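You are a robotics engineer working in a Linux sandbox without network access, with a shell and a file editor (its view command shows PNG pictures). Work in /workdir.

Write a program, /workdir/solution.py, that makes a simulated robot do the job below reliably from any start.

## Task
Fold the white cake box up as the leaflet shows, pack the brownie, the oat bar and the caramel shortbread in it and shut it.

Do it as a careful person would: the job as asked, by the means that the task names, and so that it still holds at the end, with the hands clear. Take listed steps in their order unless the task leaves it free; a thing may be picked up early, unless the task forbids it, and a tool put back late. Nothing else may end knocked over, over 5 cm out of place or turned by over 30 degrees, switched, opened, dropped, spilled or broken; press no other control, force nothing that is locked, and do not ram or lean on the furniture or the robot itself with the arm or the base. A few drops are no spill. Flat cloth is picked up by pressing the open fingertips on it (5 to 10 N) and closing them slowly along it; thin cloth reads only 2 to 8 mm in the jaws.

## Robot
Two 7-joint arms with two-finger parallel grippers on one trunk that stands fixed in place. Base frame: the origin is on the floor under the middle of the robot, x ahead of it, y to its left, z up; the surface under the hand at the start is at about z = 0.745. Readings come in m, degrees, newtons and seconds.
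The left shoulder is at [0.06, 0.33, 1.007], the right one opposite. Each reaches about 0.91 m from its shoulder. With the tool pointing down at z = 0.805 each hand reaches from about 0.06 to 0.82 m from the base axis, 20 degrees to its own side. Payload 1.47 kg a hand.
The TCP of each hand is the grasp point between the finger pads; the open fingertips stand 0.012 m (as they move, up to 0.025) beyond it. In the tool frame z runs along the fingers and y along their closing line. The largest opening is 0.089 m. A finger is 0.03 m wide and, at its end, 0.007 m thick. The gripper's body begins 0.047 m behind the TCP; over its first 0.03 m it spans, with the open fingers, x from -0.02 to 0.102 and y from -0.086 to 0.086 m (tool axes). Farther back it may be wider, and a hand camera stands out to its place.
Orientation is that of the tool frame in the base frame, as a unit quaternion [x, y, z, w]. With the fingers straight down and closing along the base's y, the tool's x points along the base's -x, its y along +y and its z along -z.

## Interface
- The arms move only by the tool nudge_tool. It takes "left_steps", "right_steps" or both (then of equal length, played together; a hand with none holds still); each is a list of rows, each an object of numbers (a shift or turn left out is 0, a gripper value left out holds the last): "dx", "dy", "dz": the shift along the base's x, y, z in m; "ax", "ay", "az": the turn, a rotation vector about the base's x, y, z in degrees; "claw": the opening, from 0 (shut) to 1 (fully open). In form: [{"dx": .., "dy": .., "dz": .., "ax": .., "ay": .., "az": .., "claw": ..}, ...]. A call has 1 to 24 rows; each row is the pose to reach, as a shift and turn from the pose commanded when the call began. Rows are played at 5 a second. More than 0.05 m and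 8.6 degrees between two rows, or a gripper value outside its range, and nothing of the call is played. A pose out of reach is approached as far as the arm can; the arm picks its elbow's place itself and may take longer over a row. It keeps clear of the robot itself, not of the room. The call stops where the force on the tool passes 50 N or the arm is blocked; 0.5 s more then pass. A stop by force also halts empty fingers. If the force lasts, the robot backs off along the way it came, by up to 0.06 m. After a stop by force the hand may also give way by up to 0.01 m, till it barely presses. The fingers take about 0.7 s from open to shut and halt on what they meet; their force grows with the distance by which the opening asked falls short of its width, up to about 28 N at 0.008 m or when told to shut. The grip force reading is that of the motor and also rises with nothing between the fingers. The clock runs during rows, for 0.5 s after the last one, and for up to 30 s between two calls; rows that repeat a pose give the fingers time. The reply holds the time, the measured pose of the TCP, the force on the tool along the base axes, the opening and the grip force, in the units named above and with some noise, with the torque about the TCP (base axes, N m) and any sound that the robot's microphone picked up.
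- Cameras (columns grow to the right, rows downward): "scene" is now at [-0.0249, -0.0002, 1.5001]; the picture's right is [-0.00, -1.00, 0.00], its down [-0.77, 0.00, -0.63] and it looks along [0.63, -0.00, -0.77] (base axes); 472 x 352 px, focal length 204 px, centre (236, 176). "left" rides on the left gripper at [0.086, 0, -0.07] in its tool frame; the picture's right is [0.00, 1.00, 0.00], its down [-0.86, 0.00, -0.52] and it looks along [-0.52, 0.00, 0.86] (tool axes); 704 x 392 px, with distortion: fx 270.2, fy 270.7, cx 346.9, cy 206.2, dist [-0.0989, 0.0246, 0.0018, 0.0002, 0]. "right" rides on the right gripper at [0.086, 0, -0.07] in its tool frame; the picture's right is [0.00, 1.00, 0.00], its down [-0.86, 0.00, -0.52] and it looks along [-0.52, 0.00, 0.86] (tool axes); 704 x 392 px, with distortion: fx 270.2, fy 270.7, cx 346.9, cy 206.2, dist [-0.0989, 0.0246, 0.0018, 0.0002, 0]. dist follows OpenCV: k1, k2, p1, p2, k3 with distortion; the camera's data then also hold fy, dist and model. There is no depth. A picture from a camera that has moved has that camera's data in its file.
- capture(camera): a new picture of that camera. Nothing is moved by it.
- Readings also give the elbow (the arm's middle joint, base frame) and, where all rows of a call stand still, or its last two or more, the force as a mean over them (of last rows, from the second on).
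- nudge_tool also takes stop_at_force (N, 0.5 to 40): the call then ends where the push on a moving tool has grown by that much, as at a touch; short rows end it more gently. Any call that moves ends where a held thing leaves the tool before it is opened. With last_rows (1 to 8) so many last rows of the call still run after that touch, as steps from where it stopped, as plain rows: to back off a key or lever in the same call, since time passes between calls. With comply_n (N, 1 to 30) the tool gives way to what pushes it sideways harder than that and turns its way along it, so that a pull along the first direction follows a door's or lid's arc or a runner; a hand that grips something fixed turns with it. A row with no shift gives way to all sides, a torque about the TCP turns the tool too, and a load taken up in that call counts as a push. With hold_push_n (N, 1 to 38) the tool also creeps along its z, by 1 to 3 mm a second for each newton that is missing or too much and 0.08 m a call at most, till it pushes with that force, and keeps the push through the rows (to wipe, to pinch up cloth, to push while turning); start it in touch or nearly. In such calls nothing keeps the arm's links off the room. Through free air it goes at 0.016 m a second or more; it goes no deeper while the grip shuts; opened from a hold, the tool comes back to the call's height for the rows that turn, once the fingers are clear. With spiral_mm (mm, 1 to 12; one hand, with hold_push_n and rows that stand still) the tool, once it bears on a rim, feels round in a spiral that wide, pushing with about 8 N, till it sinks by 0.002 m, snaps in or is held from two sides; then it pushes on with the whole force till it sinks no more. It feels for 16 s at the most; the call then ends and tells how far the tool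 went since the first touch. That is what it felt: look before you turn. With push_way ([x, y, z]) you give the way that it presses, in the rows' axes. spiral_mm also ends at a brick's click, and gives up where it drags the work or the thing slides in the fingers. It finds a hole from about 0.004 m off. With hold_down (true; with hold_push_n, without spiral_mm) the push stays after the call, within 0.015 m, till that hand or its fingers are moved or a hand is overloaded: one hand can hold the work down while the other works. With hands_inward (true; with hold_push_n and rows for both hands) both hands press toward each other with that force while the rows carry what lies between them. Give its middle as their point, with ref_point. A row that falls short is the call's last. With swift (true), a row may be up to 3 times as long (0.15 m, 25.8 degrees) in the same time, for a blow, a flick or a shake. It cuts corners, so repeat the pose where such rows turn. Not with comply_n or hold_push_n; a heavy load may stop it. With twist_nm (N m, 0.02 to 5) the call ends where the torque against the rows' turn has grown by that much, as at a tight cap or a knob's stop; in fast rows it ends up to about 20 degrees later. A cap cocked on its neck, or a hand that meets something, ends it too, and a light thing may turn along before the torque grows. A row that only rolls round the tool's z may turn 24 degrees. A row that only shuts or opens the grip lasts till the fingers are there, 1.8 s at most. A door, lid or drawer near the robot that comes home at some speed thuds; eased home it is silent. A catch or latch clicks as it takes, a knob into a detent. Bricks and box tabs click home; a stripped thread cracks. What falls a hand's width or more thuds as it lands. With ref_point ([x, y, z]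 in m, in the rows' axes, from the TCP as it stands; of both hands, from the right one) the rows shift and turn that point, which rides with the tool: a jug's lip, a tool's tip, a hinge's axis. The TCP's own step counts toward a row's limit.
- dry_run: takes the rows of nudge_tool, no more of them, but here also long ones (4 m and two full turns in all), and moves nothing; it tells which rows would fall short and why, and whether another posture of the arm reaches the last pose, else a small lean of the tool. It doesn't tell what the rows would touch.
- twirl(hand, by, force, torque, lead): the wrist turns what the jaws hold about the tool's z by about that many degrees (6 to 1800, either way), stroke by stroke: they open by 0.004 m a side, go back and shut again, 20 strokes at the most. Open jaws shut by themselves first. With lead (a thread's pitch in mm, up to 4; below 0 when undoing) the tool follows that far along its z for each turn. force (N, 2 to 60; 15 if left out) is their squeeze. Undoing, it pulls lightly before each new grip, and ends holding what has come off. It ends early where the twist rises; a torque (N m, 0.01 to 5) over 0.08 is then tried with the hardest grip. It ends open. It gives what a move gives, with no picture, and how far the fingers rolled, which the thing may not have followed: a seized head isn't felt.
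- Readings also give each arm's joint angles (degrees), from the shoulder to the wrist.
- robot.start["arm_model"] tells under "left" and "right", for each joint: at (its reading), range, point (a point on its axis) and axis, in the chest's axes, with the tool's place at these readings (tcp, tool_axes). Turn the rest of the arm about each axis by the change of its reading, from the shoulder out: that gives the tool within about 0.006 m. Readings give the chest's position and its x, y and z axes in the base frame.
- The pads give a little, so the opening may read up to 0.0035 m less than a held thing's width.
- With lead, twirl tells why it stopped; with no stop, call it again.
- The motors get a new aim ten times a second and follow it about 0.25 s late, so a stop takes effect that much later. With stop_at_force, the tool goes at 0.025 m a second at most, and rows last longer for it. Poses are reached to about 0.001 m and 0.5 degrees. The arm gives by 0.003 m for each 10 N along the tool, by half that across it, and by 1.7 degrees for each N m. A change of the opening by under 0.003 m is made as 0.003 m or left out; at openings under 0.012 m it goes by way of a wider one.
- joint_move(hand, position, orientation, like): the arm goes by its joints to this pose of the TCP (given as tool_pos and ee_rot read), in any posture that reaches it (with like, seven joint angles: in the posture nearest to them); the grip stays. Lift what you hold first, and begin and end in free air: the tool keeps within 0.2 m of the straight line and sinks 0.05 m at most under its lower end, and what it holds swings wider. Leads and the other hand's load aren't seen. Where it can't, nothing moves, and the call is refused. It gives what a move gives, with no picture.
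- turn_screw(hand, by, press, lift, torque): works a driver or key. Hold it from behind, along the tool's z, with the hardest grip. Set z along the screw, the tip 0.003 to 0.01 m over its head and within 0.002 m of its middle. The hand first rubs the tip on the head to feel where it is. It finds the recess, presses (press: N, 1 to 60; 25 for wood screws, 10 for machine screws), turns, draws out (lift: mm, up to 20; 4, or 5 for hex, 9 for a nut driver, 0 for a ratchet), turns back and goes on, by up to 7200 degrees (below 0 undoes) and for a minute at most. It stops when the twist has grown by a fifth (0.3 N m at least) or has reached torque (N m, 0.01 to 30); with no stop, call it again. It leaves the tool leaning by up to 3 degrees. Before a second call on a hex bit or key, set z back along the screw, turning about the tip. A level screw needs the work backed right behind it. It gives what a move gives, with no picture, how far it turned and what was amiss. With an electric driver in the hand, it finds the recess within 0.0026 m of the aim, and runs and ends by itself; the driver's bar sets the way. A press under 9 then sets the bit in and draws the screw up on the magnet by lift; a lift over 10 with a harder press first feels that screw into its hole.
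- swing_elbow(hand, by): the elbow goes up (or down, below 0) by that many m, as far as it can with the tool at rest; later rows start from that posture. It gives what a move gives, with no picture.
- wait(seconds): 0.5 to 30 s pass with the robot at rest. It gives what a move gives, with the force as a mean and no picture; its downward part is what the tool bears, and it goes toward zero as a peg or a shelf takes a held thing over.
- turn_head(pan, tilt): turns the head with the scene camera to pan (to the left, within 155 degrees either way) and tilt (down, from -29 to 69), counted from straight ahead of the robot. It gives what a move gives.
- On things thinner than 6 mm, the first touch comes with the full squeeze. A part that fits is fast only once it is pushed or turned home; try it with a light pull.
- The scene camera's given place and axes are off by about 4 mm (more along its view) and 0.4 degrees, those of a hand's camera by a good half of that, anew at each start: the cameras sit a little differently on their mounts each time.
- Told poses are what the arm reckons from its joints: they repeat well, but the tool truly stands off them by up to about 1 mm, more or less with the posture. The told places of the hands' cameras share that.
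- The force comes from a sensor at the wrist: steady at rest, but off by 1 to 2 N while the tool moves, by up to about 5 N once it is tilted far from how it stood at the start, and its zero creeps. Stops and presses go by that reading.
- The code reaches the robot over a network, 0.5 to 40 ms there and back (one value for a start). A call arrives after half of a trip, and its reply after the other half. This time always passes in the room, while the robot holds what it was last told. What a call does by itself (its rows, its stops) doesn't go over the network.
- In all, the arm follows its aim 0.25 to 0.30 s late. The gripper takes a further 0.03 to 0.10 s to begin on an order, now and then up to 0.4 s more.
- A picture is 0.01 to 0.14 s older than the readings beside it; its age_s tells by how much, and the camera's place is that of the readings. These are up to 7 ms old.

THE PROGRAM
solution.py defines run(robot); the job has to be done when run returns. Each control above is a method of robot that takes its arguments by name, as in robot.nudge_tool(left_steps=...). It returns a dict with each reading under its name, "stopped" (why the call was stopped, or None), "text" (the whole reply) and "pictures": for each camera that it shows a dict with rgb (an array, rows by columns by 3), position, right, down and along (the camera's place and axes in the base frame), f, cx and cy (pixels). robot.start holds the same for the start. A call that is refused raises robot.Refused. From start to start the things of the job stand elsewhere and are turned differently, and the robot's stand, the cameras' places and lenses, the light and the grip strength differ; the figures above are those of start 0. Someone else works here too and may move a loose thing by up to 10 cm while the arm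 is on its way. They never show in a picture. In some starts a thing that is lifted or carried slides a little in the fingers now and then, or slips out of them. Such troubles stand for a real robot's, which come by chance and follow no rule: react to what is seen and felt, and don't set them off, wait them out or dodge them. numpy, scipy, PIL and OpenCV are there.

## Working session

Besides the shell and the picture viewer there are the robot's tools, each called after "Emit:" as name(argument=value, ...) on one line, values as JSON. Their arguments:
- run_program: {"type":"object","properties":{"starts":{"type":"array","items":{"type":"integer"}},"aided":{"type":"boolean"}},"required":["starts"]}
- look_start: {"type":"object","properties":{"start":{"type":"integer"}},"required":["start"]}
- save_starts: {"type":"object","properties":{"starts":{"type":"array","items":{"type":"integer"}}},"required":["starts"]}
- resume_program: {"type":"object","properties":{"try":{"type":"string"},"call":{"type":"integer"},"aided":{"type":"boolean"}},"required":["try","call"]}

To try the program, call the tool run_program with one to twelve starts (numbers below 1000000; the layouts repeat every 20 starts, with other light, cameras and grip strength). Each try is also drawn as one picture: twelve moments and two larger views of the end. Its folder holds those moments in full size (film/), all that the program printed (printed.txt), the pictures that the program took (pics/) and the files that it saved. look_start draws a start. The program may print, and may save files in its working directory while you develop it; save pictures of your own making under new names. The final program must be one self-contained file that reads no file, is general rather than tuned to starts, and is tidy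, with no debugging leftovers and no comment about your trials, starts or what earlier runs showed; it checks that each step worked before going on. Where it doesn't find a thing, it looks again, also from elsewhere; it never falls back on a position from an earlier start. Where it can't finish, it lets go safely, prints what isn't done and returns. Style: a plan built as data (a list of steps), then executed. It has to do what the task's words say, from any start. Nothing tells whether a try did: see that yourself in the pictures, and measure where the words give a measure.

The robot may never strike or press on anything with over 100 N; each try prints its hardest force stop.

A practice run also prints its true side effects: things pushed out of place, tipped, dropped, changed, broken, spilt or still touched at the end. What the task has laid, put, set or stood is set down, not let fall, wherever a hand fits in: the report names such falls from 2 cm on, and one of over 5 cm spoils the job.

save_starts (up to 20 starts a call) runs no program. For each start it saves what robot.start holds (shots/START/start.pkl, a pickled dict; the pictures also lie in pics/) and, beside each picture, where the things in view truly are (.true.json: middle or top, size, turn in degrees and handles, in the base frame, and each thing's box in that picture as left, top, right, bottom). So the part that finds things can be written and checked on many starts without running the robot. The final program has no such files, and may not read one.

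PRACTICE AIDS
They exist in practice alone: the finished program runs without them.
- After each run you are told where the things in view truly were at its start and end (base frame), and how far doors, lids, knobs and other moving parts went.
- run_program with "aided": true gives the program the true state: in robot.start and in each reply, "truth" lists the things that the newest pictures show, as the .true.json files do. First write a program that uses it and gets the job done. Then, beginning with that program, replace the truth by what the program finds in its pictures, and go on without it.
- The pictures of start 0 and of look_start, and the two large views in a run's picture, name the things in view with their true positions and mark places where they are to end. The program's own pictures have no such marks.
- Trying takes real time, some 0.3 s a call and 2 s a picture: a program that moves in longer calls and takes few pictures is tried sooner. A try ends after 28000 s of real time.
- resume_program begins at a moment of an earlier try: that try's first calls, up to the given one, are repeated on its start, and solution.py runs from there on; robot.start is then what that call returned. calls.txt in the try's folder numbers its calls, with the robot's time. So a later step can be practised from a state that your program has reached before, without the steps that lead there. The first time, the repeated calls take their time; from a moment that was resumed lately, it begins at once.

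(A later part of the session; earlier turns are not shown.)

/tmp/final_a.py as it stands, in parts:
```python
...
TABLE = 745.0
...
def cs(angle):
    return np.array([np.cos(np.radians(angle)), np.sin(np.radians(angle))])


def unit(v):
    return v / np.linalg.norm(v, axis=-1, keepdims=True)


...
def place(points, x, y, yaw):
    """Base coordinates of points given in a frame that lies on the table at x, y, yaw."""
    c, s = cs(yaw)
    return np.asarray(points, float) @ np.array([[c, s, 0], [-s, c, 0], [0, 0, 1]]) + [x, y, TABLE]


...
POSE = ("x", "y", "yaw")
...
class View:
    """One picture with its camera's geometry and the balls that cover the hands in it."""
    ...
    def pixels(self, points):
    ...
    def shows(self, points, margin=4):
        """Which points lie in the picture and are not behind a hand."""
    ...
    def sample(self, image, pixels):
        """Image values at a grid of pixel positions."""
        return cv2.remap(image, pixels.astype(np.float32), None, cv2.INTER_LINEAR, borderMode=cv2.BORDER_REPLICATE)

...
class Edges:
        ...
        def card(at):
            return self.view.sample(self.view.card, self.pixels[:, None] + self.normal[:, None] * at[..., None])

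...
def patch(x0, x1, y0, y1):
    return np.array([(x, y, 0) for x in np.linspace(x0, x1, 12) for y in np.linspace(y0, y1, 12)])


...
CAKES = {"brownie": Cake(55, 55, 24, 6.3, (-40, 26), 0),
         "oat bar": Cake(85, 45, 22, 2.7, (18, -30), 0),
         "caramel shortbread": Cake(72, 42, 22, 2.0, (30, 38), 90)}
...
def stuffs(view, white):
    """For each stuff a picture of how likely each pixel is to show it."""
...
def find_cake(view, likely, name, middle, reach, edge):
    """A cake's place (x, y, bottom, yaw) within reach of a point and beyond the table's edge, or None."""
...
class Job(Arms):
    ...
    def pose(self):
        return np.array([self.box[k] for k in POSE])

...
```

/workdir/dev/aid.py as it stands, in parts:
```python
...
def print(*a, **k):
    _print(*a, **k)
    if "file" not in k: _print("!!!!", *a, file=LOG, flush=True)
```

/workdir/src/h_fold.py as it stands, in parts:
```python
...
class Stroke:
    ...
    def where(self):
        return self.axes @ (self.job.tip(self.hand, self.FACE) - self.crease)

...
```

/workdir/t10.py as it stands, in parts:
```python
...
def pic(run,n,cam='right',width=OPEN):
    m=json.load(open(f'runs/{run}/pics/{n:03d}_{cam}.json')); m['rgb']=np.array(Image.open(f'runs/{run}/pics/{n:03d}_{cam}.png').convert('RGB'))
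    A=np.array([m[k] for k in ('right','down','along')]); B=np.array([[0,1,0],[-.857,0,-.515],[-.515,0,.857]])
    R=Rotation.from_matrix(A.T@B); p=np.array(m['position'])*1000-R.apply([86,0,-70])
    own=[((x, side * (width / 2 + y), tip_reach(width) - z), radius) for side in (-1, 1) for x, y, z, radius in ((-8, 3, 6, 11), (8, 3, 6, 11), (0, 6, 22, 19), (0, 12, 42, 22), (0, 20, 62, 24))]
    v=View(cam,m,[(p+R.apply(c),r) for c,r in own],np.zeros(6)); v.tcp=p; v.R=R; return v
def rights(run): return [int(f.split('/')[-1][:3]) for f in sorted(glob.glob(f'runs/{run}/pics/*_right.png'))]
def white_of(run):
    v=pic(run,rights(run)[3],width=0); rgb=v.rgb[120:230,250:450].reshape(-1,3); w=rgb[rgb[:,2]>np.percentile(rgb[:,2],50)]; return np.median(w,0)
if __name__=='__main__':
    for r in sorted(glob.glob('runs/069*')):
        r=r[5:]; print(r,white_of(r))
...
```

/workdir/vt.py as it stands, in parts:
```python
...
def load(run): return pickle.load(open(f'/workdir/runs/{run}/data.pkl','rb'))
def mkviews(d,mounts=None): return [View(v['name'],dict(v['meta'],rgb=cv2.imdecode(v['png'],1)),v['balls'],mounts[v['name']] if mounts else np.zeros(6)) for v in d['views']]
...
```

View /workdir/view/a.png

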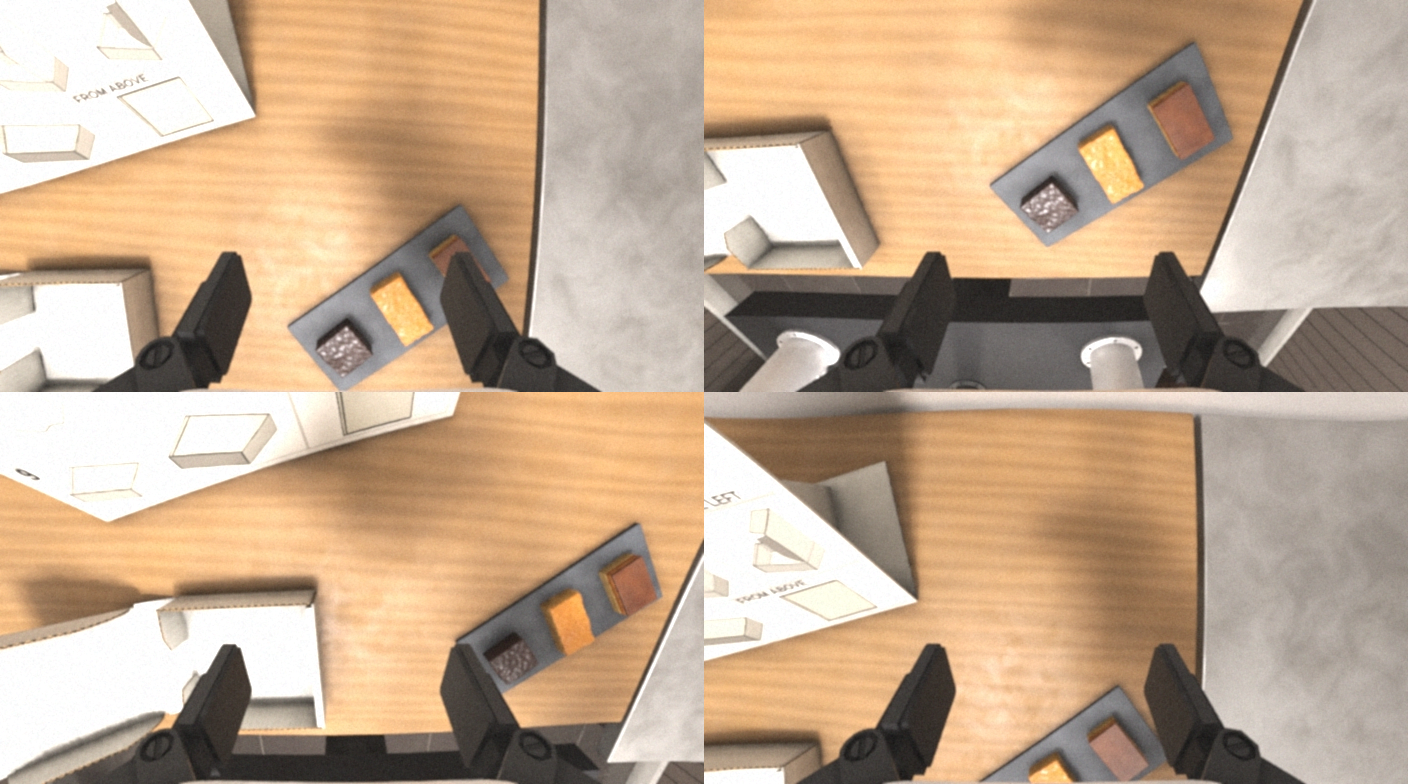

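```bash
cd /workdir; sed -i 's/w=rgb\[rgb\[:,2\]>np/w=rgb[rgb[:,2]>=np/' t10.py; python3 t10.py; python3 - <<'EOF'
from t10 import *
for r in sorted(glob.glob('runs/06[678]*')):
    r=r[5:]
    try: D=load(r)
    except Exception: continue
    ws=[d['white'] for d in D if 'white' in d]
    if ws: print(r,ws[0])
EOF
```

```text
069_start100 [191. 185. 171.]
069_start101 [185. 181. 173.]
069_start102 [153. 142. 128.]
069_start103 [211. 206. 200.]
069_start105 [223. 210. 199.]
069_start106 [193. 191. 186.]
069_start107 [178. 170. 163.]
069_start108 [255. 255. 255.]
069_start112 [199. 191. 180.]
069_start115 [185. 188. 192.]
405 brownie None
405 oat bar [ 490. -270.  748.   32.]
405 caramel shortbread None
407 brownie None
407 oat bar [ 487. -270.  748.   32.]
407 caramel shortbread [ 538. -343.  753.   38.]
409 brownie None
409 oat bar [ 487. -264.  753.   34.]
409 caramel shortbread [ 540. -336.  753.   38.]
066_start64 [212.  209.6 207.2]
066_start67 [211.  208.3 206.3]
066_start69 [186.4 180.3 179.2]
066_start71 [202.9 201.4 202. ]
066_start72 [182.8 177.2 173.8]
066_start75 [198.3 180.6 168.3]
066_start76 [186.1 173.7 165.1]
066_start77 [191.  176.9 164.4]
066_start78 [176.6 164.1 149.4]
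066_start79 [180.  175.5 166.6]
067_start64 [211.9 209.7 206.8]
067_start69 [186.  180.4 179.3]
067_start70 [211.7 181.1 159. ]
068_start70 [212.1 181.7 159.4]
068_start71 [202.6 201.7 202.2]
068_start73 [176.1 165.2 156.7]
068_start78 [177.  164.7 149.8]
068_start80 [203.1 189.1 180. ]
068_start94 [222.  207.2 197.3][ WARN:0@2.047] global loadsave.cpp:1063 imwrite_ Unsupported depth image for selected encoder is fallbacked to CV_8U.
```

View /workdir/view/a.png

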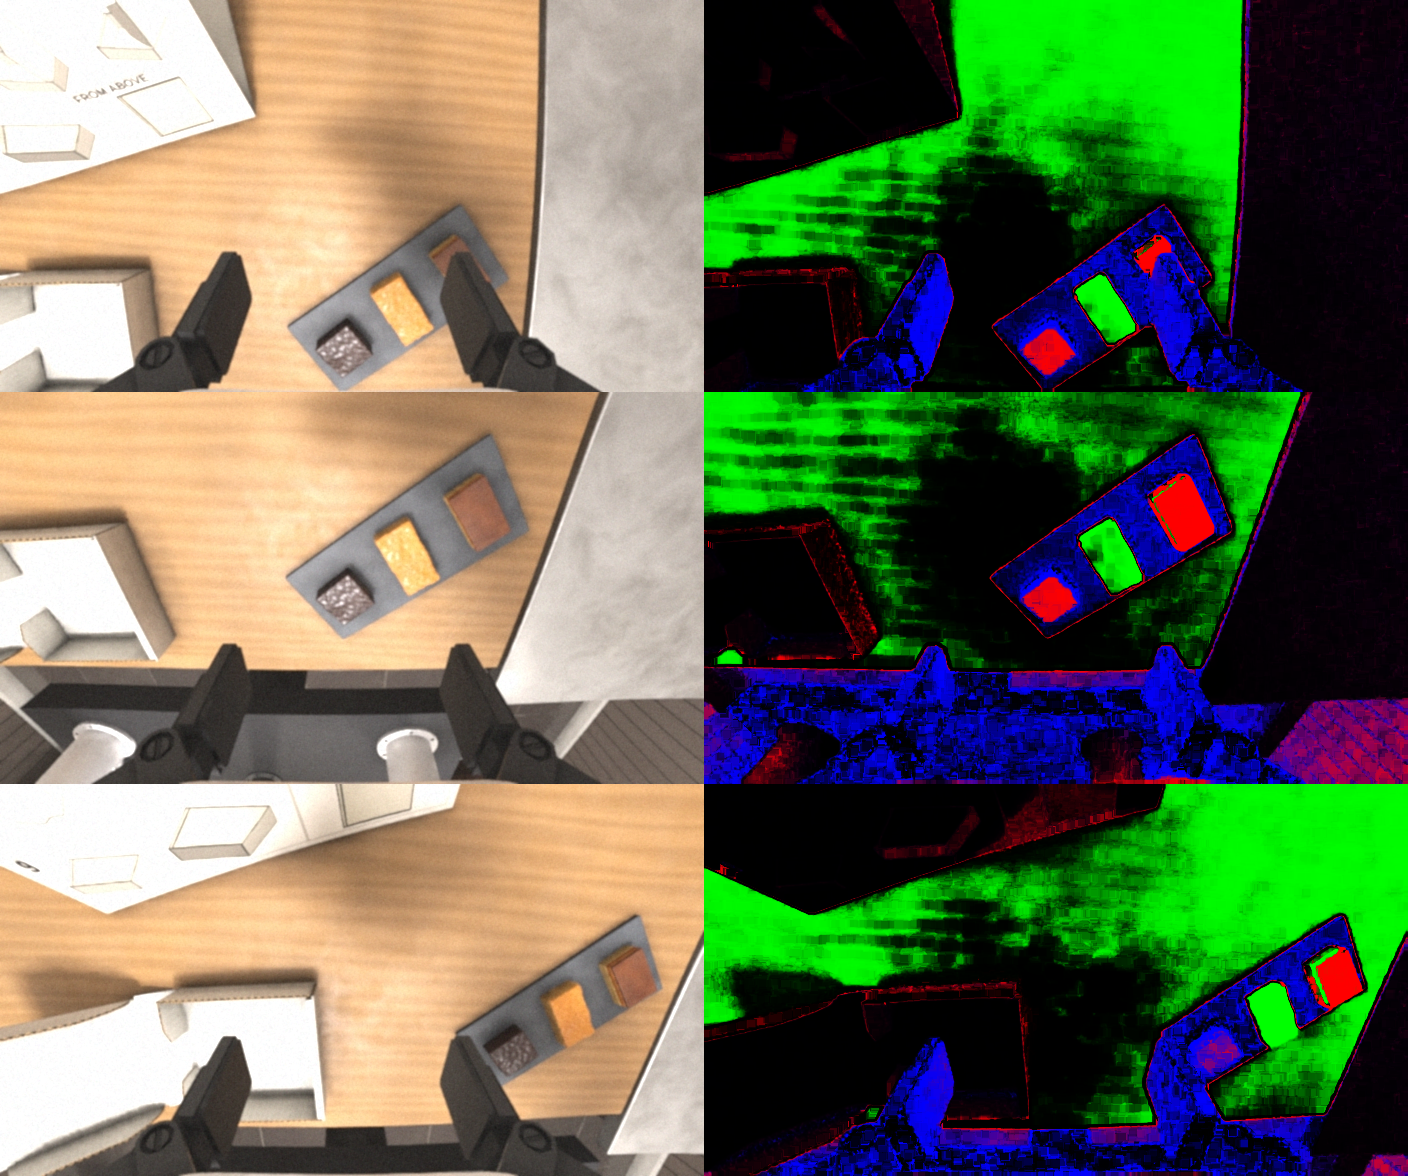

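Emit:
save_starts(starts=[5000,5001,5002,5003,5004,5005,5006,5007,5008,5009,5010,5011,5012,5013,5014,5015,5016,5017,5018,5019])

```text
shots/5000: start.pkl, pics/000_scene.true.json, pics/000_right.true.json, pics/000_left.true.json
shots/5001: start.pkl, pics/000_scene.true.json, pics/000_right.true.json, pics/000_left.true.json
shots/5002: start.pkl, pics/000_scene.true.json, pics/000_right.true.json, pics/000_left.true.json
shots/5003: start.pkl, pics/000_scene.true.json, pics/000_right.true.json, pics/000_left.true.json
shots/5004: start.pkl, pics/000_scene.true.json, pics/000_right.true.json, pics/000_left.true.json
shots/5005: start.pkl, pics/000_scene.true.json, pics/000_right.true.json, pics/000_left.true.json
shots/5006: start.pkl, pics/000_scene.true.json, pics/000_right.true.json, pics/000_left.true.json
shots/5007: start.pkl, pics/000_scene.true.json, pics/000_right.true.json, pics/000_left.true.json
shots/5008: start.pkl, pics/000_scene.true.json, pics/000_right.true.json, pics/000_left.true.json
shots/5009: start.pkl, pics/000_scene.true.json, pics/000_right.true.json, pics/000_left.true.json
shots/5010: start.pkl, pics/000_scene.true.json, pics/000_right.true.json, pics/000_left.true.json
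shots/5011: start.pkl, pics/000_scene.true.json, pics/000_right.true.json, pics/000_left.true.json
shots/5012: start.pkl, pics/000_scene.true.json, pics/000_right.true.json, pics/000_left.true.json
shots/5013: start.pkl, pics/000_scene.true.json, pics/000_right.true.json, pics/000_left.true.json
shots/5014: start.pkl, pics/000_scene.true.json, pics/000_right.true.json, pics/000_left.true.json
shots/5015: start.pkl, pics/000_scene.true.json, pics/000_right.true.json, pics/000_left.true.json
shots/5016: start.pkl, pics/000_scene.true.json, pics/000_right.true.json, pics/000_left.true.json
shots/5017: start.pkl, pics/000_scene.true.json, pics/000_right.true.json, pics/000_left.true.json
shots/5018: start.pkl, pics/000_scene.true.json, pics/000_right.true.json, pics/000_left.true.json
shots/5019: start.pkl, pics/000_scene.true.json, pics/000_right.true.json, pics/000_left.true.json
```

```bash
cd /workdir; ls shots | tr '\n' ' '; ls shots/5000 shots/5000/pics
```

```text
0 1 10 11 12 13 14 15 16 17 18 19 2 3 4 5 5000 5001 5002 5003 5004 5005 5006 5007 5008 5009 5010 5011 5012 5013 5014 5015 5016 5017 5018 5019 6 7 8 9 shots/5000:
pics
start.pkl

shots/5000/pics:
000_left.json
000_left.png
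000_left.true.json
000_right.json
000_right.png
000_right.true.json
000_scene.json
000_scene.png
000_scene.true.json
```

```bash
cd /workdir; cat > t11.py <<'EOF'
from t10 import *
def wood_of(rgb):
    p=cv2.GaussianBlur(rgb.astype(np.float32),(0,0),1.5).reshape(-1,3); w=p[(p[:,2]<0.72*p[:,0])&(p[:,0]>50)]
    return np.median(w,0),len(w)/len(p)
if __name__=='__main__':
    ims=[]
    for s in list(range(20))+list(range(5000,5020)):
        rgb=np.array(Image.open(f'shots/{s}/pics/000_right.png').convert('RGB')); w,share=wood_of(rgb)
        ims.append(cv2.resize(rgb[...,::-1],None,fx=.4,fy=.4,interpolation=cv2.INTER_AREA))
        print(s,w,np.percentile(rgb.reshape(-1,3),99,axis=0),'%.2f %.2f'%(np.log(w[0]/w[1]),np.log(w[2]/w[1])),end=' | ' if s%2==0 else '\n')
    cv2.imwrite('view/a.png',np.vstack([np.hstack(ims[i:i+5]) for i in range(0,40,5)]))
EOF
python3 t11.py
```

```text
0 [125.4  96.4  66.7] [185. 181. 177.] 0.26 -0.37 | 1 [118.7  88.   59.4] [185. 176. 168.] 0.30 -0.39
2 [126.8  97.2  67.3] [184. 179. 172.] 0.27 -0.37 | 3 [121.4  95.1  65.6] [212. 209. 202.] 0.24 -0.37
4 [117.3  77.8  50.5] [202. 175. 158.] 0.41 -0.43 | 5 [111.8  82.9  54.6] [187. 180. 171.] 0.30 -0.42
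6 [124.   93.4  65.4] [196. 187. 181.] 0.28 -0.36 | 7 [113.3  86.9  59.2] [171. 168. 159.] 0.27 -0.38
8 [96.6 69.8 47. ] [160.3 150.  143. ] 0.33 -0.39 | 9 [160.3 124.   87. ] [241. 233. 226.] 0.26 -0.35
10 [100.1  70.9  48.3] [179. 164. 158.] 0.35 -0.38 | 11 [131.7  96.9  67.7] [215. 206. 208.] 0.31 -0.36
12 [94.6 68.6 47.3] [148. 139. 135.] 0.32 -0.37 | 13 [127.8  97.9  67. ] [202. 197. 192.] 0.27 -0.38
14 [130.8  90.8  57.9] [204. 184. 170.] 0.37 -0.45 | 15 [114.5  83.1  56.3] [180. 170. 164.] 0.32 -0.39
16 [107.2  81.8  56.2] [168. 167. 164.] 0.27 -0.38 | 17 [98.9 72.8 50. ] [151. 143. 137.] 0.31 -0.38
18 [117.4  86.3  54.4] [192. 182. 162.] 0.31 -0.46 | 19 [128.   93.1  61.7] [197. 183. 172.] 0.32 -0.41
5000 [118.   84.8  57.3] [176. 163. 151.] 0.33 -0.39 | 5001 [157.6 122.6  85.4] [230. 227. 218.] 0.25 -0.36
5002 [157.2 125.   91.4] [217. 216. 216.] 0.23 -0.31 | 5003 [111.7  80.8  50.7] [184. 173. 156.] 0.32 -0.47
5004 [139.5 102.4  68.7] [212. 200. 190.] 0.31 -0.40 | 5005 [112.3  83.3  58.8] [178. 171. 170.] 0.30 -0.35
5006 [129.   95.2  64.4] [197. 188. 179.] 0.30 -0.39 | 5007 [135.9 105.7  71.8] [204. 199. 189.] 0.25 -0.39
5008 [101.4  76.   53.9] [165. 157. 152.] 0.29 -0.34 | 5009 [137.3 106.   73.3] [206. 201. 195.] 0.26 -0.37
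5010 [146.3 111.7  79.3] [214. 207. 202.] 0.27 -0.34 | 5011 [119.4  90.   58.9] [185. 178. 167.] 0.28 -0.42
5012 [123.4  87.4  59.5] [191. 175. 168.] 0.35 -0.38 | 5013 [117.9  85.9  58.9] [198. 187. 181.] 0.32 -0.38
5014 [108.7  82.1  59.5] [176. 172. 172.] 0.28 -0.32 | 5015 [110.3  84.9  58.7] [177. 174. 169.] 0.26 -0.37
5016 [113.4  84.8  62.6] [191. 184. 190.] 0.29 -0.30 | 5017 [125.9  97.7  70.7] [181. 175. 173.] 0.25 -0.32
5018 [123.7  92.8  63.2] [186. 179. 171.] 0.29 -0.38 | 5019 [111.   80.1  56. ] [184. 173. 169.] 0.33 -0.36
```

View /workdir/view/a.png

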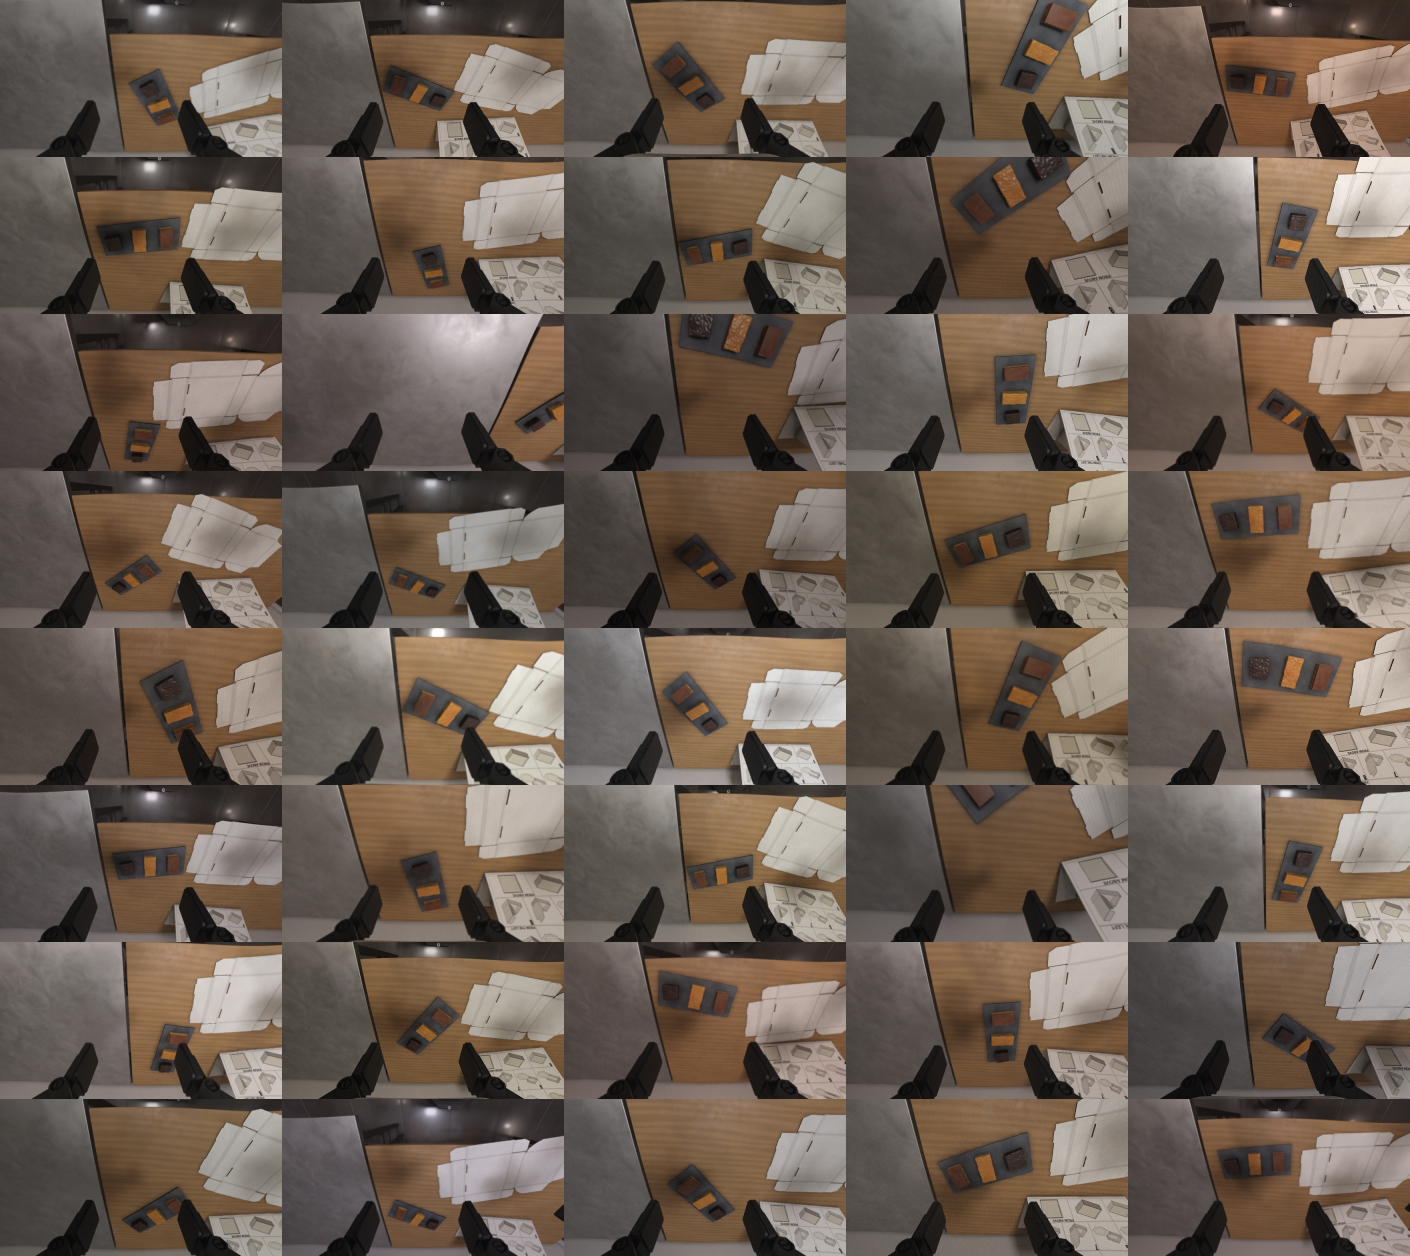

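```bash
cd /workdir; cat > t12.py <<'EOF'
from t11 import *
R=[]
for r in sorted(glob.glob('runs/06[6-9]*')):
    r=r[5:]
    try: v=pic(r,rights(r)[3],width=0)
    except Exception as e: continue
    rgb=v.rgb[120:230,250:450].reshape(-1,3); c=np.median(rgb[rgb[:,2]>=np.percentile(rgb[:,2],50)],0)
    w,sh=wood_of(v.rgb); R.append(w/c); 
    if r.startswith('069'): print(r,c,w,'%.2f'%sh,np.round(w/c*100))
R=np.array(R); np.set_printoptions(precision=3); print(np.median(R,0), np.std(np.log(R[:,0]/R[:,1])),np.std(np.log(R[:,2]/R[:,1])))
r='069_start108'; w=wood_of(pic(r,rights(r)[3]).rgb)[0]/np.median(R,0); out=[]; print(w)
np.set_printoptions(precision=1)
for n in (405,407,409):
    v=pic(r,n); L=stuffs(v,w)
    out.append(np.hstack([v.rgb[...,::-1],np.dstack([L['brownie'],L['oat bar'],L['caramel shortbread']])*255]))
    for c in CAKES: print(n,c,find_cake(v,L,c,(620,-50),350,330))
cv2.imwrite('view/a.png',cv2.resize(np.vstack(out).astype(np.uint8),None,fx=.6,fy=.6,interpolation=cv2.INTER_AREA))
EOF
python3 t12.py; cat runs/069_start115/printed.txt; python3 -c "
from t10 import *
r='069_start115'
for n in rights(r):
    if n>400: v=pic(r,n); print(n,v.tcp.round(),end='; ')
"
```

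```text
069_start100 [191. 185. 171.] [102.8  76.6  48.2] 0.29 [54. 41. 28.]
069_start101 [185. 181. 173.] [124.8  96.9  67.3] 0.27 [67. 54. 39.]
069_start102 [153. 142. 128.] [99.6 71.7 47. ] 0.31 [65. 51. 37.]
069_start103 [211. 206. 200.] [101.1  74.6  51.3] 0.34 [48. 36. 26.]
069_start105 [223. 210. 199.] [111.2  79.1  56.4] 0.25 [50. 38. 28.]
069_start106 [193. 191. 186.] [120.7  92.8  65.5] 0.33 [63. 49. 35.]
069_start107 [178. 170. 163.] [113.4  84.3  56.6] 0.30 [64. 50. 35.]
069_start108 [255. 255. 255.] [178.1 134.2  93.6] 0.38 [70. 53. 37.]
069_start112 [199. 191. 180.] [118.3  87.4  58.6] 0.35 [59. 46. 33.]
069_start115 [185. 188. 192.] [113.1  90.9  68.8] 0.28 [61. 48. 36.]
[0.569 0.435 0.312] 0.017076064 0.022223856
[312.988 308.738 300.335]
405 brownie None
405 oat bar [ 492. -269.  753.   32.]
405 caramel shortbread None
407 brownie None
407 oat bar [ 489. -269.  753.   33.]
407 caramel shortbread [ 538. -342.  753.   38.]
409 brownie [ 432. -197.  753.   35.]
409 oat bar [ 487. -264.  753.   33.]
409 caramel shortbread [ 539. -336.  753.   38.]
pack the brownie: the brownie is no longer there
pack the brownie: the brownie is no longer there
pack the oat bar: the fingers meet something beside the oat bar
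The cakes are packed and the box is shut.
402 [ 770. -317.  813.]; 406 [ 761. -308.  933.]; 410 [ 600. -200.  985.]; 412 [ 599. -201.  984.]; 415 [ 769. -322.  854.]; 417 [ 768. -324.  815.]; 426 [455.   0. 844.]; 434 [449. 185. 869.]; 436 [449. 185. 869.]; 440 [ 599. -201.  985.]; 442 [ 599. -201.  985.]; 445 [ 713. -251.  853.]; 447 [ 715. -250.  813.]; 452 [ 716. -250.  908.]; 456 [ 599. -200.  985.]; 458 [ 599. -200.  985.]; 461 [ 714. -250.  855.]; 463 [ 716. -251.  814.]; 471 [516.   2. 844.]; 479 [513. 131. 869.]; 481 [513. 131. 869.]; 485 [ 599. -200.  985.]; 487 [ 599. -200.  985.]; 490 [ 672. -195.  854.]; 492 [ 673. -196.  815.]; 500 [529.   2. 844.]; 508 [522. 199. 869.]; 510 [523. 199. 870.]; 515 [497.  10. 860.]; 523 [496.   3. 867.]; 530 [498.   1. 867.]; 538 [498.  12. 969.]; 
```

View /workdir/view/a.png

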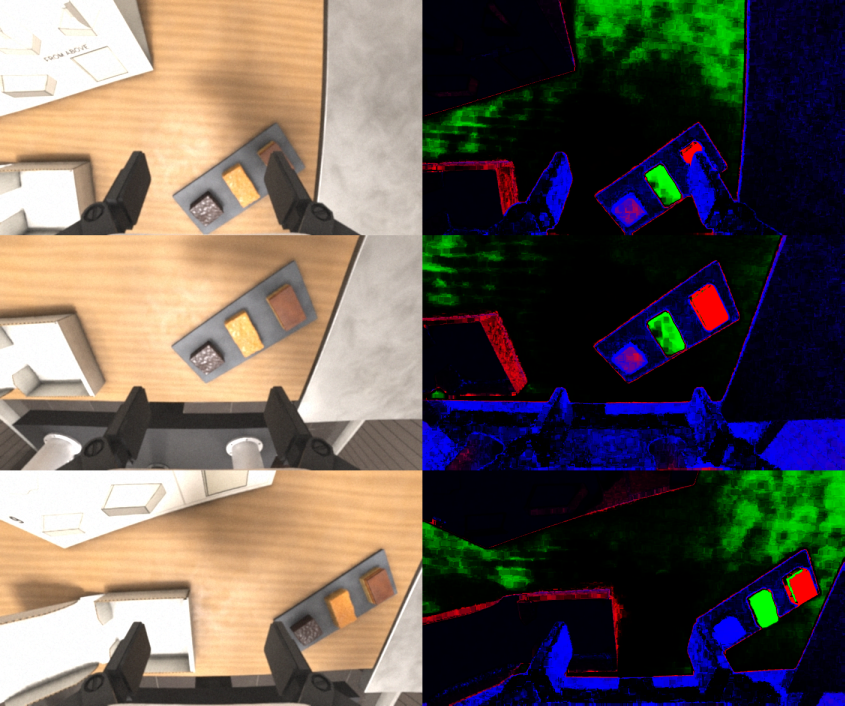

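```bash
cd /workdir; python3 - <<'EOF'
from t10 import *
r='069_start115'; w=white_of(r); out=[]
ns=[n for n in rights(r) if 380<n<404]; print([(n,pic(r,n).tcp.round()) for n in ns])
for n in [ns[-1],417,447]:
    v=pic(r,n,width=71 if n<440 else 61); L=stuffs(v,w)
    out.append(np.hstack([v.rgb[...,::-1]*1.3,np.dstack([L['brownie'],L['oat bar'],L['caramel shortbread']])*255]))
    print(n,find_cake(v,L,'brownie' if n<440 else 'oat bar',v.tcp,110,330))
cv2.imwrite('view/a.png',np.clip(np.vstack(out),0,255).astype(np.uint8))
for s in (8,5008,15,5015):
    T=json.load(open(f'shots/{s}/pics/000_scene.true.json')); print(s,[(t['name'][:5],t['centre'],t.get('yaw')) for t in T if t['name'] in CAKES])
EOF
```

```text
[(382, array([ 599., -200.,  984.])), (385, array([ 770., -317.,  853.])), (387, array([ 770., -318.,  813.])), (391, array([ 761., -309.,  933.])), (395, array([ 599., -200.,  985.])), (397, array([ 600., -200.,  985.])), (400, array([ 769., -318.,  854.])), (402, array([ 770., -317.,  813.]))]
402 None
417 [ 773.2 -319.1  753.    44. ]
447 [ 715.1 -251.4  753.    36. ]Traceback (most recent call last):
  File "<stdin>", line 10, in <module>
TypeError: string indices must be integers, not 'str'
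```

View /workdir/view/a.png

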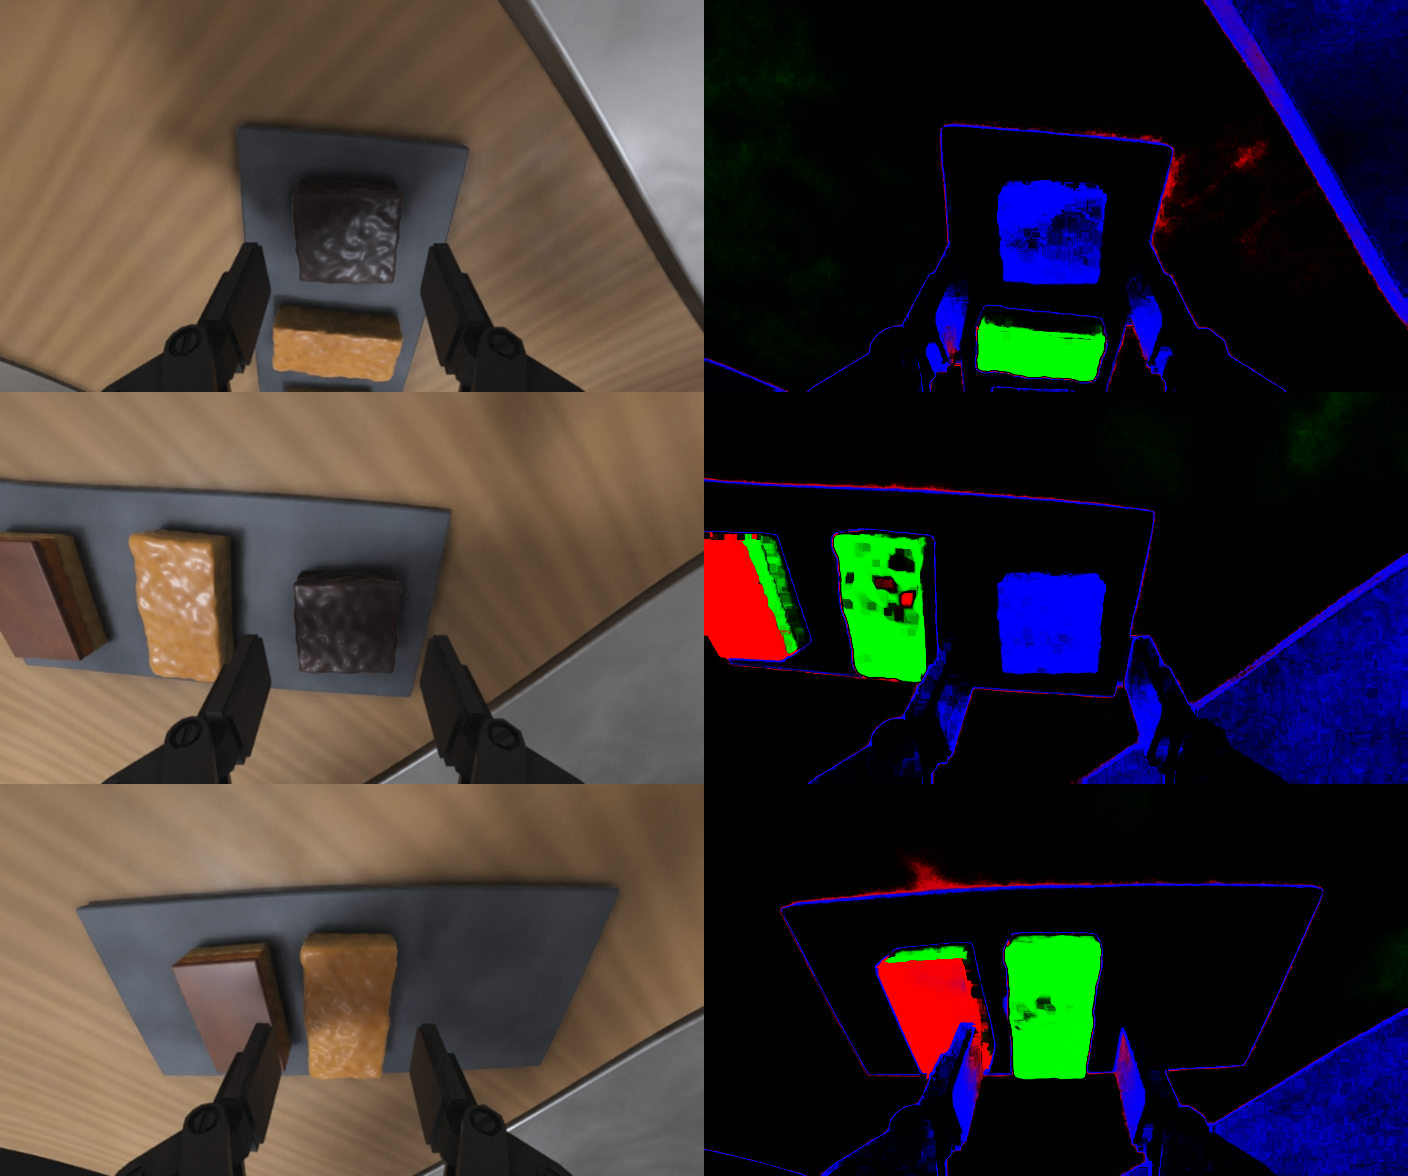

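```bash
cd /workdir; python3 - <<'EOF'
from t10 import *
for s in (8,5008,15,5015):
    T=json.load(open(f'shots/{s}/pics/000_scene.true.json')); T=T['things'] if 'things' in T else T
    if s==8: print(type(T), list(T)[:3] if isinstance(T,dict) else [t['name'] for t in T])
    print(s,[(t['name'][:5],t['centre'],t.get('yaw')) for t in T if t['name'] in CAKES])
print([t for t in T if 'box' not in t['name']])
D=load('068_start73'); d=[d for d in D if d['kind']=='cakes'][0]; print(d['views'][0]['truth'].keys())
for r in sorted(glob.glob('runs/06[1-8]*')):
    try: D=load(r[5:]); n=sum(d['kind']=='cakes' for d in D)
    except Exception as e: n=-1
    if n>0: print(r[5:],n,end='; ')
EOF
```

```text
<class 'list'> ['white cake box', 'brownie', 'white cake box inside', 'oat bar', 'caramel shortbread', 'serving slate', 'white cake box back wall', 'white cake box right side', 'white cake box right back ear', 'white cake box left side', 'white cake box front wall', 'white cake box left back ear', 'white cake box right front ear', 'white cake box wall top', 'white cake box left front ear', 'white cake box lid']
8 [('brown', [0.434, -0.2, 0.765], -140.0), ('oat b', [0.487, -0.273, 0.764], -147.0), ('caram', [0.54, -0.345, 0.764], -142.0)]
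5008 [('brown', [0.434, -0.2, 0.765], -140.0), ('oat b', [0.487, -0.273, 0.764], -147.0), ('caram', [0.54, -0.345, 0.764], -142.0)]
15 [('brown', [0.773, -0.32, 0.765], 43.0), ('oat b', [0.716, -0.251, 0.764], 36.0), ('caram', [0.659, -0.181, 0.764], 41.0)]
5015 [('brown', [0.773, -0.32, 0.765], 43.0), ('oat b', [0.716, -0.251, 0.764], 36.0), ('caram', [0.659, -0.181, 0.764], 41.0)]
[{'name': 'brownie', 'centre': [0.773, -0.32, 0.765], 'size': [0.055, 0.055, 0.024], 'yaw': 43.0, 'tilt': 0, 'foot_top_z': [0.753, 0.777], 'box': [265, 141, 277, 151]}, {'name': 'oat bar', 'centre': [0.716, -0.251, 0.764], 'size': [0.085, 0.045, 0.022], 'yaw': 36.0, 'tilt': 0, 'foot_top_z': [0.753, 0.775], 'box': [255, 147, 270, 159]}, {'name': 'caramel shortbread', 'centre': [0.659, -0.181, 0.764], 'size': [0.072, 0.042, 0.022], 'yaw': 41.0, 'tilt': 0, 'foot_top_z': [0.753, 0.775], 'box': [245, 155, 259, 167]}, {'name': 'serving slate', 'centre': [0.716, -0.251, 0.749], 'size': [0.125, 0.28, 0.008], 'yaw': 39.0, 'tilt': 0, 'foot_top_z': [0.745, 0.753], 'box': [239, 139, 284, 173]}]
dict_keys(['white cake box', 'brownie', 'inside', 'oat bar', 'caramel shortbread', 'lid flap', 'lid', 'right lid wing', 'serving slate', 'left lid wing', 'back wall', 'right front ear', 'wall top', 'right back ear', 'left back ear', 'front wall'])
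061_start0 9; 061_start17 9; 061_start8 9; 063_start22 7; 063_start24 7; 063_start26 5; 063_start30 7; 063_start34 7; 063_start35 7; 063_start36 7; 064_start40 14; 064_start50 9; 064_start54 9; 065_start61 9; 065_start62 11; 065_start63 9; 065_start65 11; 065_start66 15; 065_start67 9; 065_start68 11; 066_start64 10; 066_start67 10; 066_start69 9; 066_start71 10; 066_start72 10; 066_start75 9; 066_start76 11; 066_start77 11; 066_start78 11; 066_start79 10; 067_start64 13; 067_start69 12; 067_start70 16; 068_start70 15; 068_start71 13; 068_start73 12; 068_start78 12; 068_start80 12; 068_start94 12; 
```

```bash
cd /workdir; cat > ds.py <<'EOF'
"""labelled right-camera cake views -> /tmp/ds.pkl"""
from t11 import *
def cuboid(c,size,z0,z1,grow=0,faces='all'):
    l,w=size[0]/2+grow,size[1]/2+grow; t=np.linspace(-1,1,5)
    ring=np.array([(l*a,-w) for a in t]+[(l,w*a) for a in t]+[(-l*a,w) for a in t]+[(-l,-w*a) for a in t])
    P=[place(np.c_[ring,np.full(20,z-TABLE)],c[0],c[1],c[2]) for z in ((z1,) if faces=='top' else (z0,z1))]
    return np.vstack(P)
def fill(v,im,P,val):
    if (((P-v.eye)@v.axes[2])<20).any(): return
    cv2.fillConvexPoly(im,cv2.convexHull(np.round(v.pixels(P)).astype(np.int32)),val)
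NAMES=['brownie','oat bar','caramel shortbread','biscuit','slate','wood','card']
def label(v,white,cakes,slate,box):
    im=np.full(v.rgb.shape[:2],255,np.uint8); b=cv2.GaussianBlur(v.rgb,(0,0),1.5)/white
    cx=(600,-150,0); fill(v,im,cuboid(cx,(440,500),TABLE,TABLE,faces='top'),5) if False else None
    x,y=np.meshgrid(np.arange(400,860,1.5),np.arange(-400,150,1.5)); P=np.dstack([x,y,np.full(x.shape,TABLE)]); px=np.round(v.pixels(P)[v.shows(P)]).astype(int)
    m=np.zeros(im.shape,np.uint8); m[px[:,1],px[:,0]]=1; m=cv2.morphologyEx(m,cv2.MORPH_CLOSE,np.ones((7,7)))
    wood=cv2.erode((b[...,2]<0.8*b[...,0]).astype(np.uint8),np.ones((7,7)))
    im[(m>0)&(wood>0)]=5
    if slate is not None:
        fill(v,im,cuboid(slate,(125,280),TABLE,TABLE+8,5),255); fill(v,im,cuboid(slate,(125,280),TABLE,TABLE+8,-4,'top'),4)
    if box is not None:
        p=[box[k] for k in POSE]; fill(v,im,cuboid(p,(190,190),TABLE,TABLE+55,0),255); m2=np.zeros_like(im)
        fill(v,m2,cuboid(p,(160,155),TABLE,TABLE+52,0,'top'),1); im[m2>0]=6
    for n,c in sorted(cakes.items(),key=lambda kv:-np.linalg.norm(kv[1][:3]-v.eye)):
        k=CAKES[n]; p=c[[0,1,3]]; i=NAMES.index(n)
        fill(v,im,cuboid(p,k[:2],c[2]-1,c[2]+k.height+1,2.5),255)
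        fill(v,im,cuboid(p,k[:2],c[2]+2,c[2]+k.height-1,-2),3 if i==2 else i)
        if i==2: fill(v,im,cuboid(p,k[:2],c[2]+k.height-5,c[2]+k.height,1.5),255); fill(v,im,cuboid(p,k[:2],0,c[2]+k.height,-2,'top'),2)
    for centre,r in v.balls:
        to=centre-v.eye; d=np.linalg.norm(to)
        if to@v.axes[2]>10 and d>r:
            u=unit(np.cross(to,[.3,.2,1])); w=np.cross(unit(to),u); fill(v,im,centre+(r+2)*d/np.sqrt(max(d*d-r*r,1))*np.array([u*cs(a)[0]+w*cs(a)[1] for a in range(0,360,20)]),255)
    return im
def thing(t): return np.r_[np.array(t['centre'][:2])*1000,t['foot_top_z'][0]*1000,t['yaw']]
def layout(s):
    T={}
    for q in (s%20,5000+s%20):
        for cam in ('scene','right','left'): T.update({t['name']:t for t in json.load(open(f'shots/{q}/pics/000_{cam}.true.json'))})
    return {n:thing(T[n]) for n in CAKES},thing(T['serving slate'])[[0,1,3]]
def pack_view(v): return dict(png=cv2.imencode('.png',v.rgb.astype(np.uint8))[1],state={k:x for k,x in v.__dict__.items() if k not in ('rgb','card')})
def unpack(e):
    v=View.__new__(View); v.__dict__.update(e['state']); v.rgb=cv2.imdecode(e['png'],1).astype(np.float32); return v
def woodcard(r):
    v=pic(r,rights(r)[3],width=0); return wood_of(v.rgb)[0]
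if __name__=='__main__':
    S=[]
    def add(tag,v,white,wood,cakes,slate,box,asks):
        S.append(dict(tag=tag,**pack_view(v),white=white,wood=wood,cakes=cakes,asks=asks,lab=cv2.imencode('.png',label(v,white,cakes,slate,box))[1]))
    for r in sorted(glob.glob('runs/06[1-8]*')):
        r=r[5:]
        try: D=load(r)
        except Exception: continue
        if not any(d['kind']=='blank' for d in D): continue
        bl=[d for d in D if d['kind']=='blank'][-1]; v=mkviews(bl)[-1]; card=place(patch(-70,70,-100,100),*pose(bl['box']))
        white=np.median(v.sample(v.rgb,v.pixels(card[None,v.shows(card)]))[0],axis=0); wood=wood_of(v.rgb)[0]
        slate=layout(int(r.split('start')[1]))[1]
        for d in D:
            if d['kind']!='cakes': continue
            v=[v for v in mkviews(d,d.get('mounts')) if v.name=='right'][0]; T=[x for x in d['views'] if x['name']=='right'][0]['truth']
            sl=thing(T['serving slate'])[[0,1,3]] if 'serving slate' in T else slate
            if any(T[n]['tilt']>5 for n in CAKES if n in T): continue
            add(r,v,white,wood,{n:thing(T[n]) for n in CAKES if n in T},sl,d['box'],d['args'])
    for s in list(range(20))+list(range(5000,5020)):
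        os.makedirs('runs/_s',exist_ok=True)
        if os.path.islink('runs/_s/pics'): os.unlink('runs/_s/pics')
        os.symlink(f'/workdir/shots/{s}/pics','runs/_s/pics'); v=pic('_s',0); wood=wood_of(v.rgb)[0]
        p=v.rgb.reshape(-1,3); p=p[(p[:,2]>.72*p[:,0])&(p[:,1]>np.percentile(p[:,1],93))]; white=np.median(p,0)
        if s==11: continue
        cakes,slate=layout(s); add(f'shot{s}',v,white,wood,cakes,slate,None,None)
    os.unlink('runs/_s/pics'); os.rmdir('runs/_s')
    for r in sorted(glob.glob('runs/069*')):
        r=r[5:]; s=int(r.split('start')[1]); white=white_of(r); wood=woodcard(r); cakes,slate=layout(s)
        if s==108: white=wood/(.569,.435,.312)
        V=[pic(r,n) for n in rights(r) if n>330]; first=[i for i,v in enumerate(V) if np.linalg.norm(v.tcp-(600,-200,985))<5]
        if not first: continue
        for v in V[first[0]:]:
            if v.tcp[1]>-60 and v.tcp[2]<900: break
            add(r,v,white,wood,cakes,slate,None,None)
    pickle.dump(S,open('/tmp/ds.pkl','wb')); print(len(S))
    pal=np.zeros((256,3),np.uint8); pal[:7]=[(255,0,0),(0,255,0),(0,0,255),(0,255,255),(255,0,255),(0,100,150),(255,255,0)]
    ims=[]
    for e in S[5::len(S)//19][:20]:
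        v=unpack(e); L=cv2.imdecode(e['lab'],0); im=v.rgb[...,::-1]*1.2; im=np.where((L<255)[...,None],im*.75+pal[L]*.25,im); ims.append(cv2.resize(np.clip(im,0,255).astype(np.uint8),None,fx=.5,fy=.5,interpolation=cv2.INTER_AREA))
    ims+=[ims[0]*0]*(20-len(ims)); cv2.imwrite('view/a.png',np.vstack([np.hstack(ims[i:i+4]) for i in range(0,20,4)]))
EOF
time python3 ds.py
```

```text
Traceback (most recent call last):
  File "/workdir/ds.py", line 56, in <module>
    slate=layout(int(r.split('start')[1]))[1]
          ~~~~~~^^^^^^^^^^^^^^^^^^^^^^^^^^
  File "/workdir/ds.py", line 38, in layout
    for cam in ('scene','right','left'): T.update({t['name']:t for t in json.load(open(f'shots/{q}/pics/000_{cam}.true.json'))})
                                                   ~^^^^^^^^
TypeError: string indices must be integers, not 'str'

real	0m0.440s
user	0m0.527s
sys	0m0.082s
```

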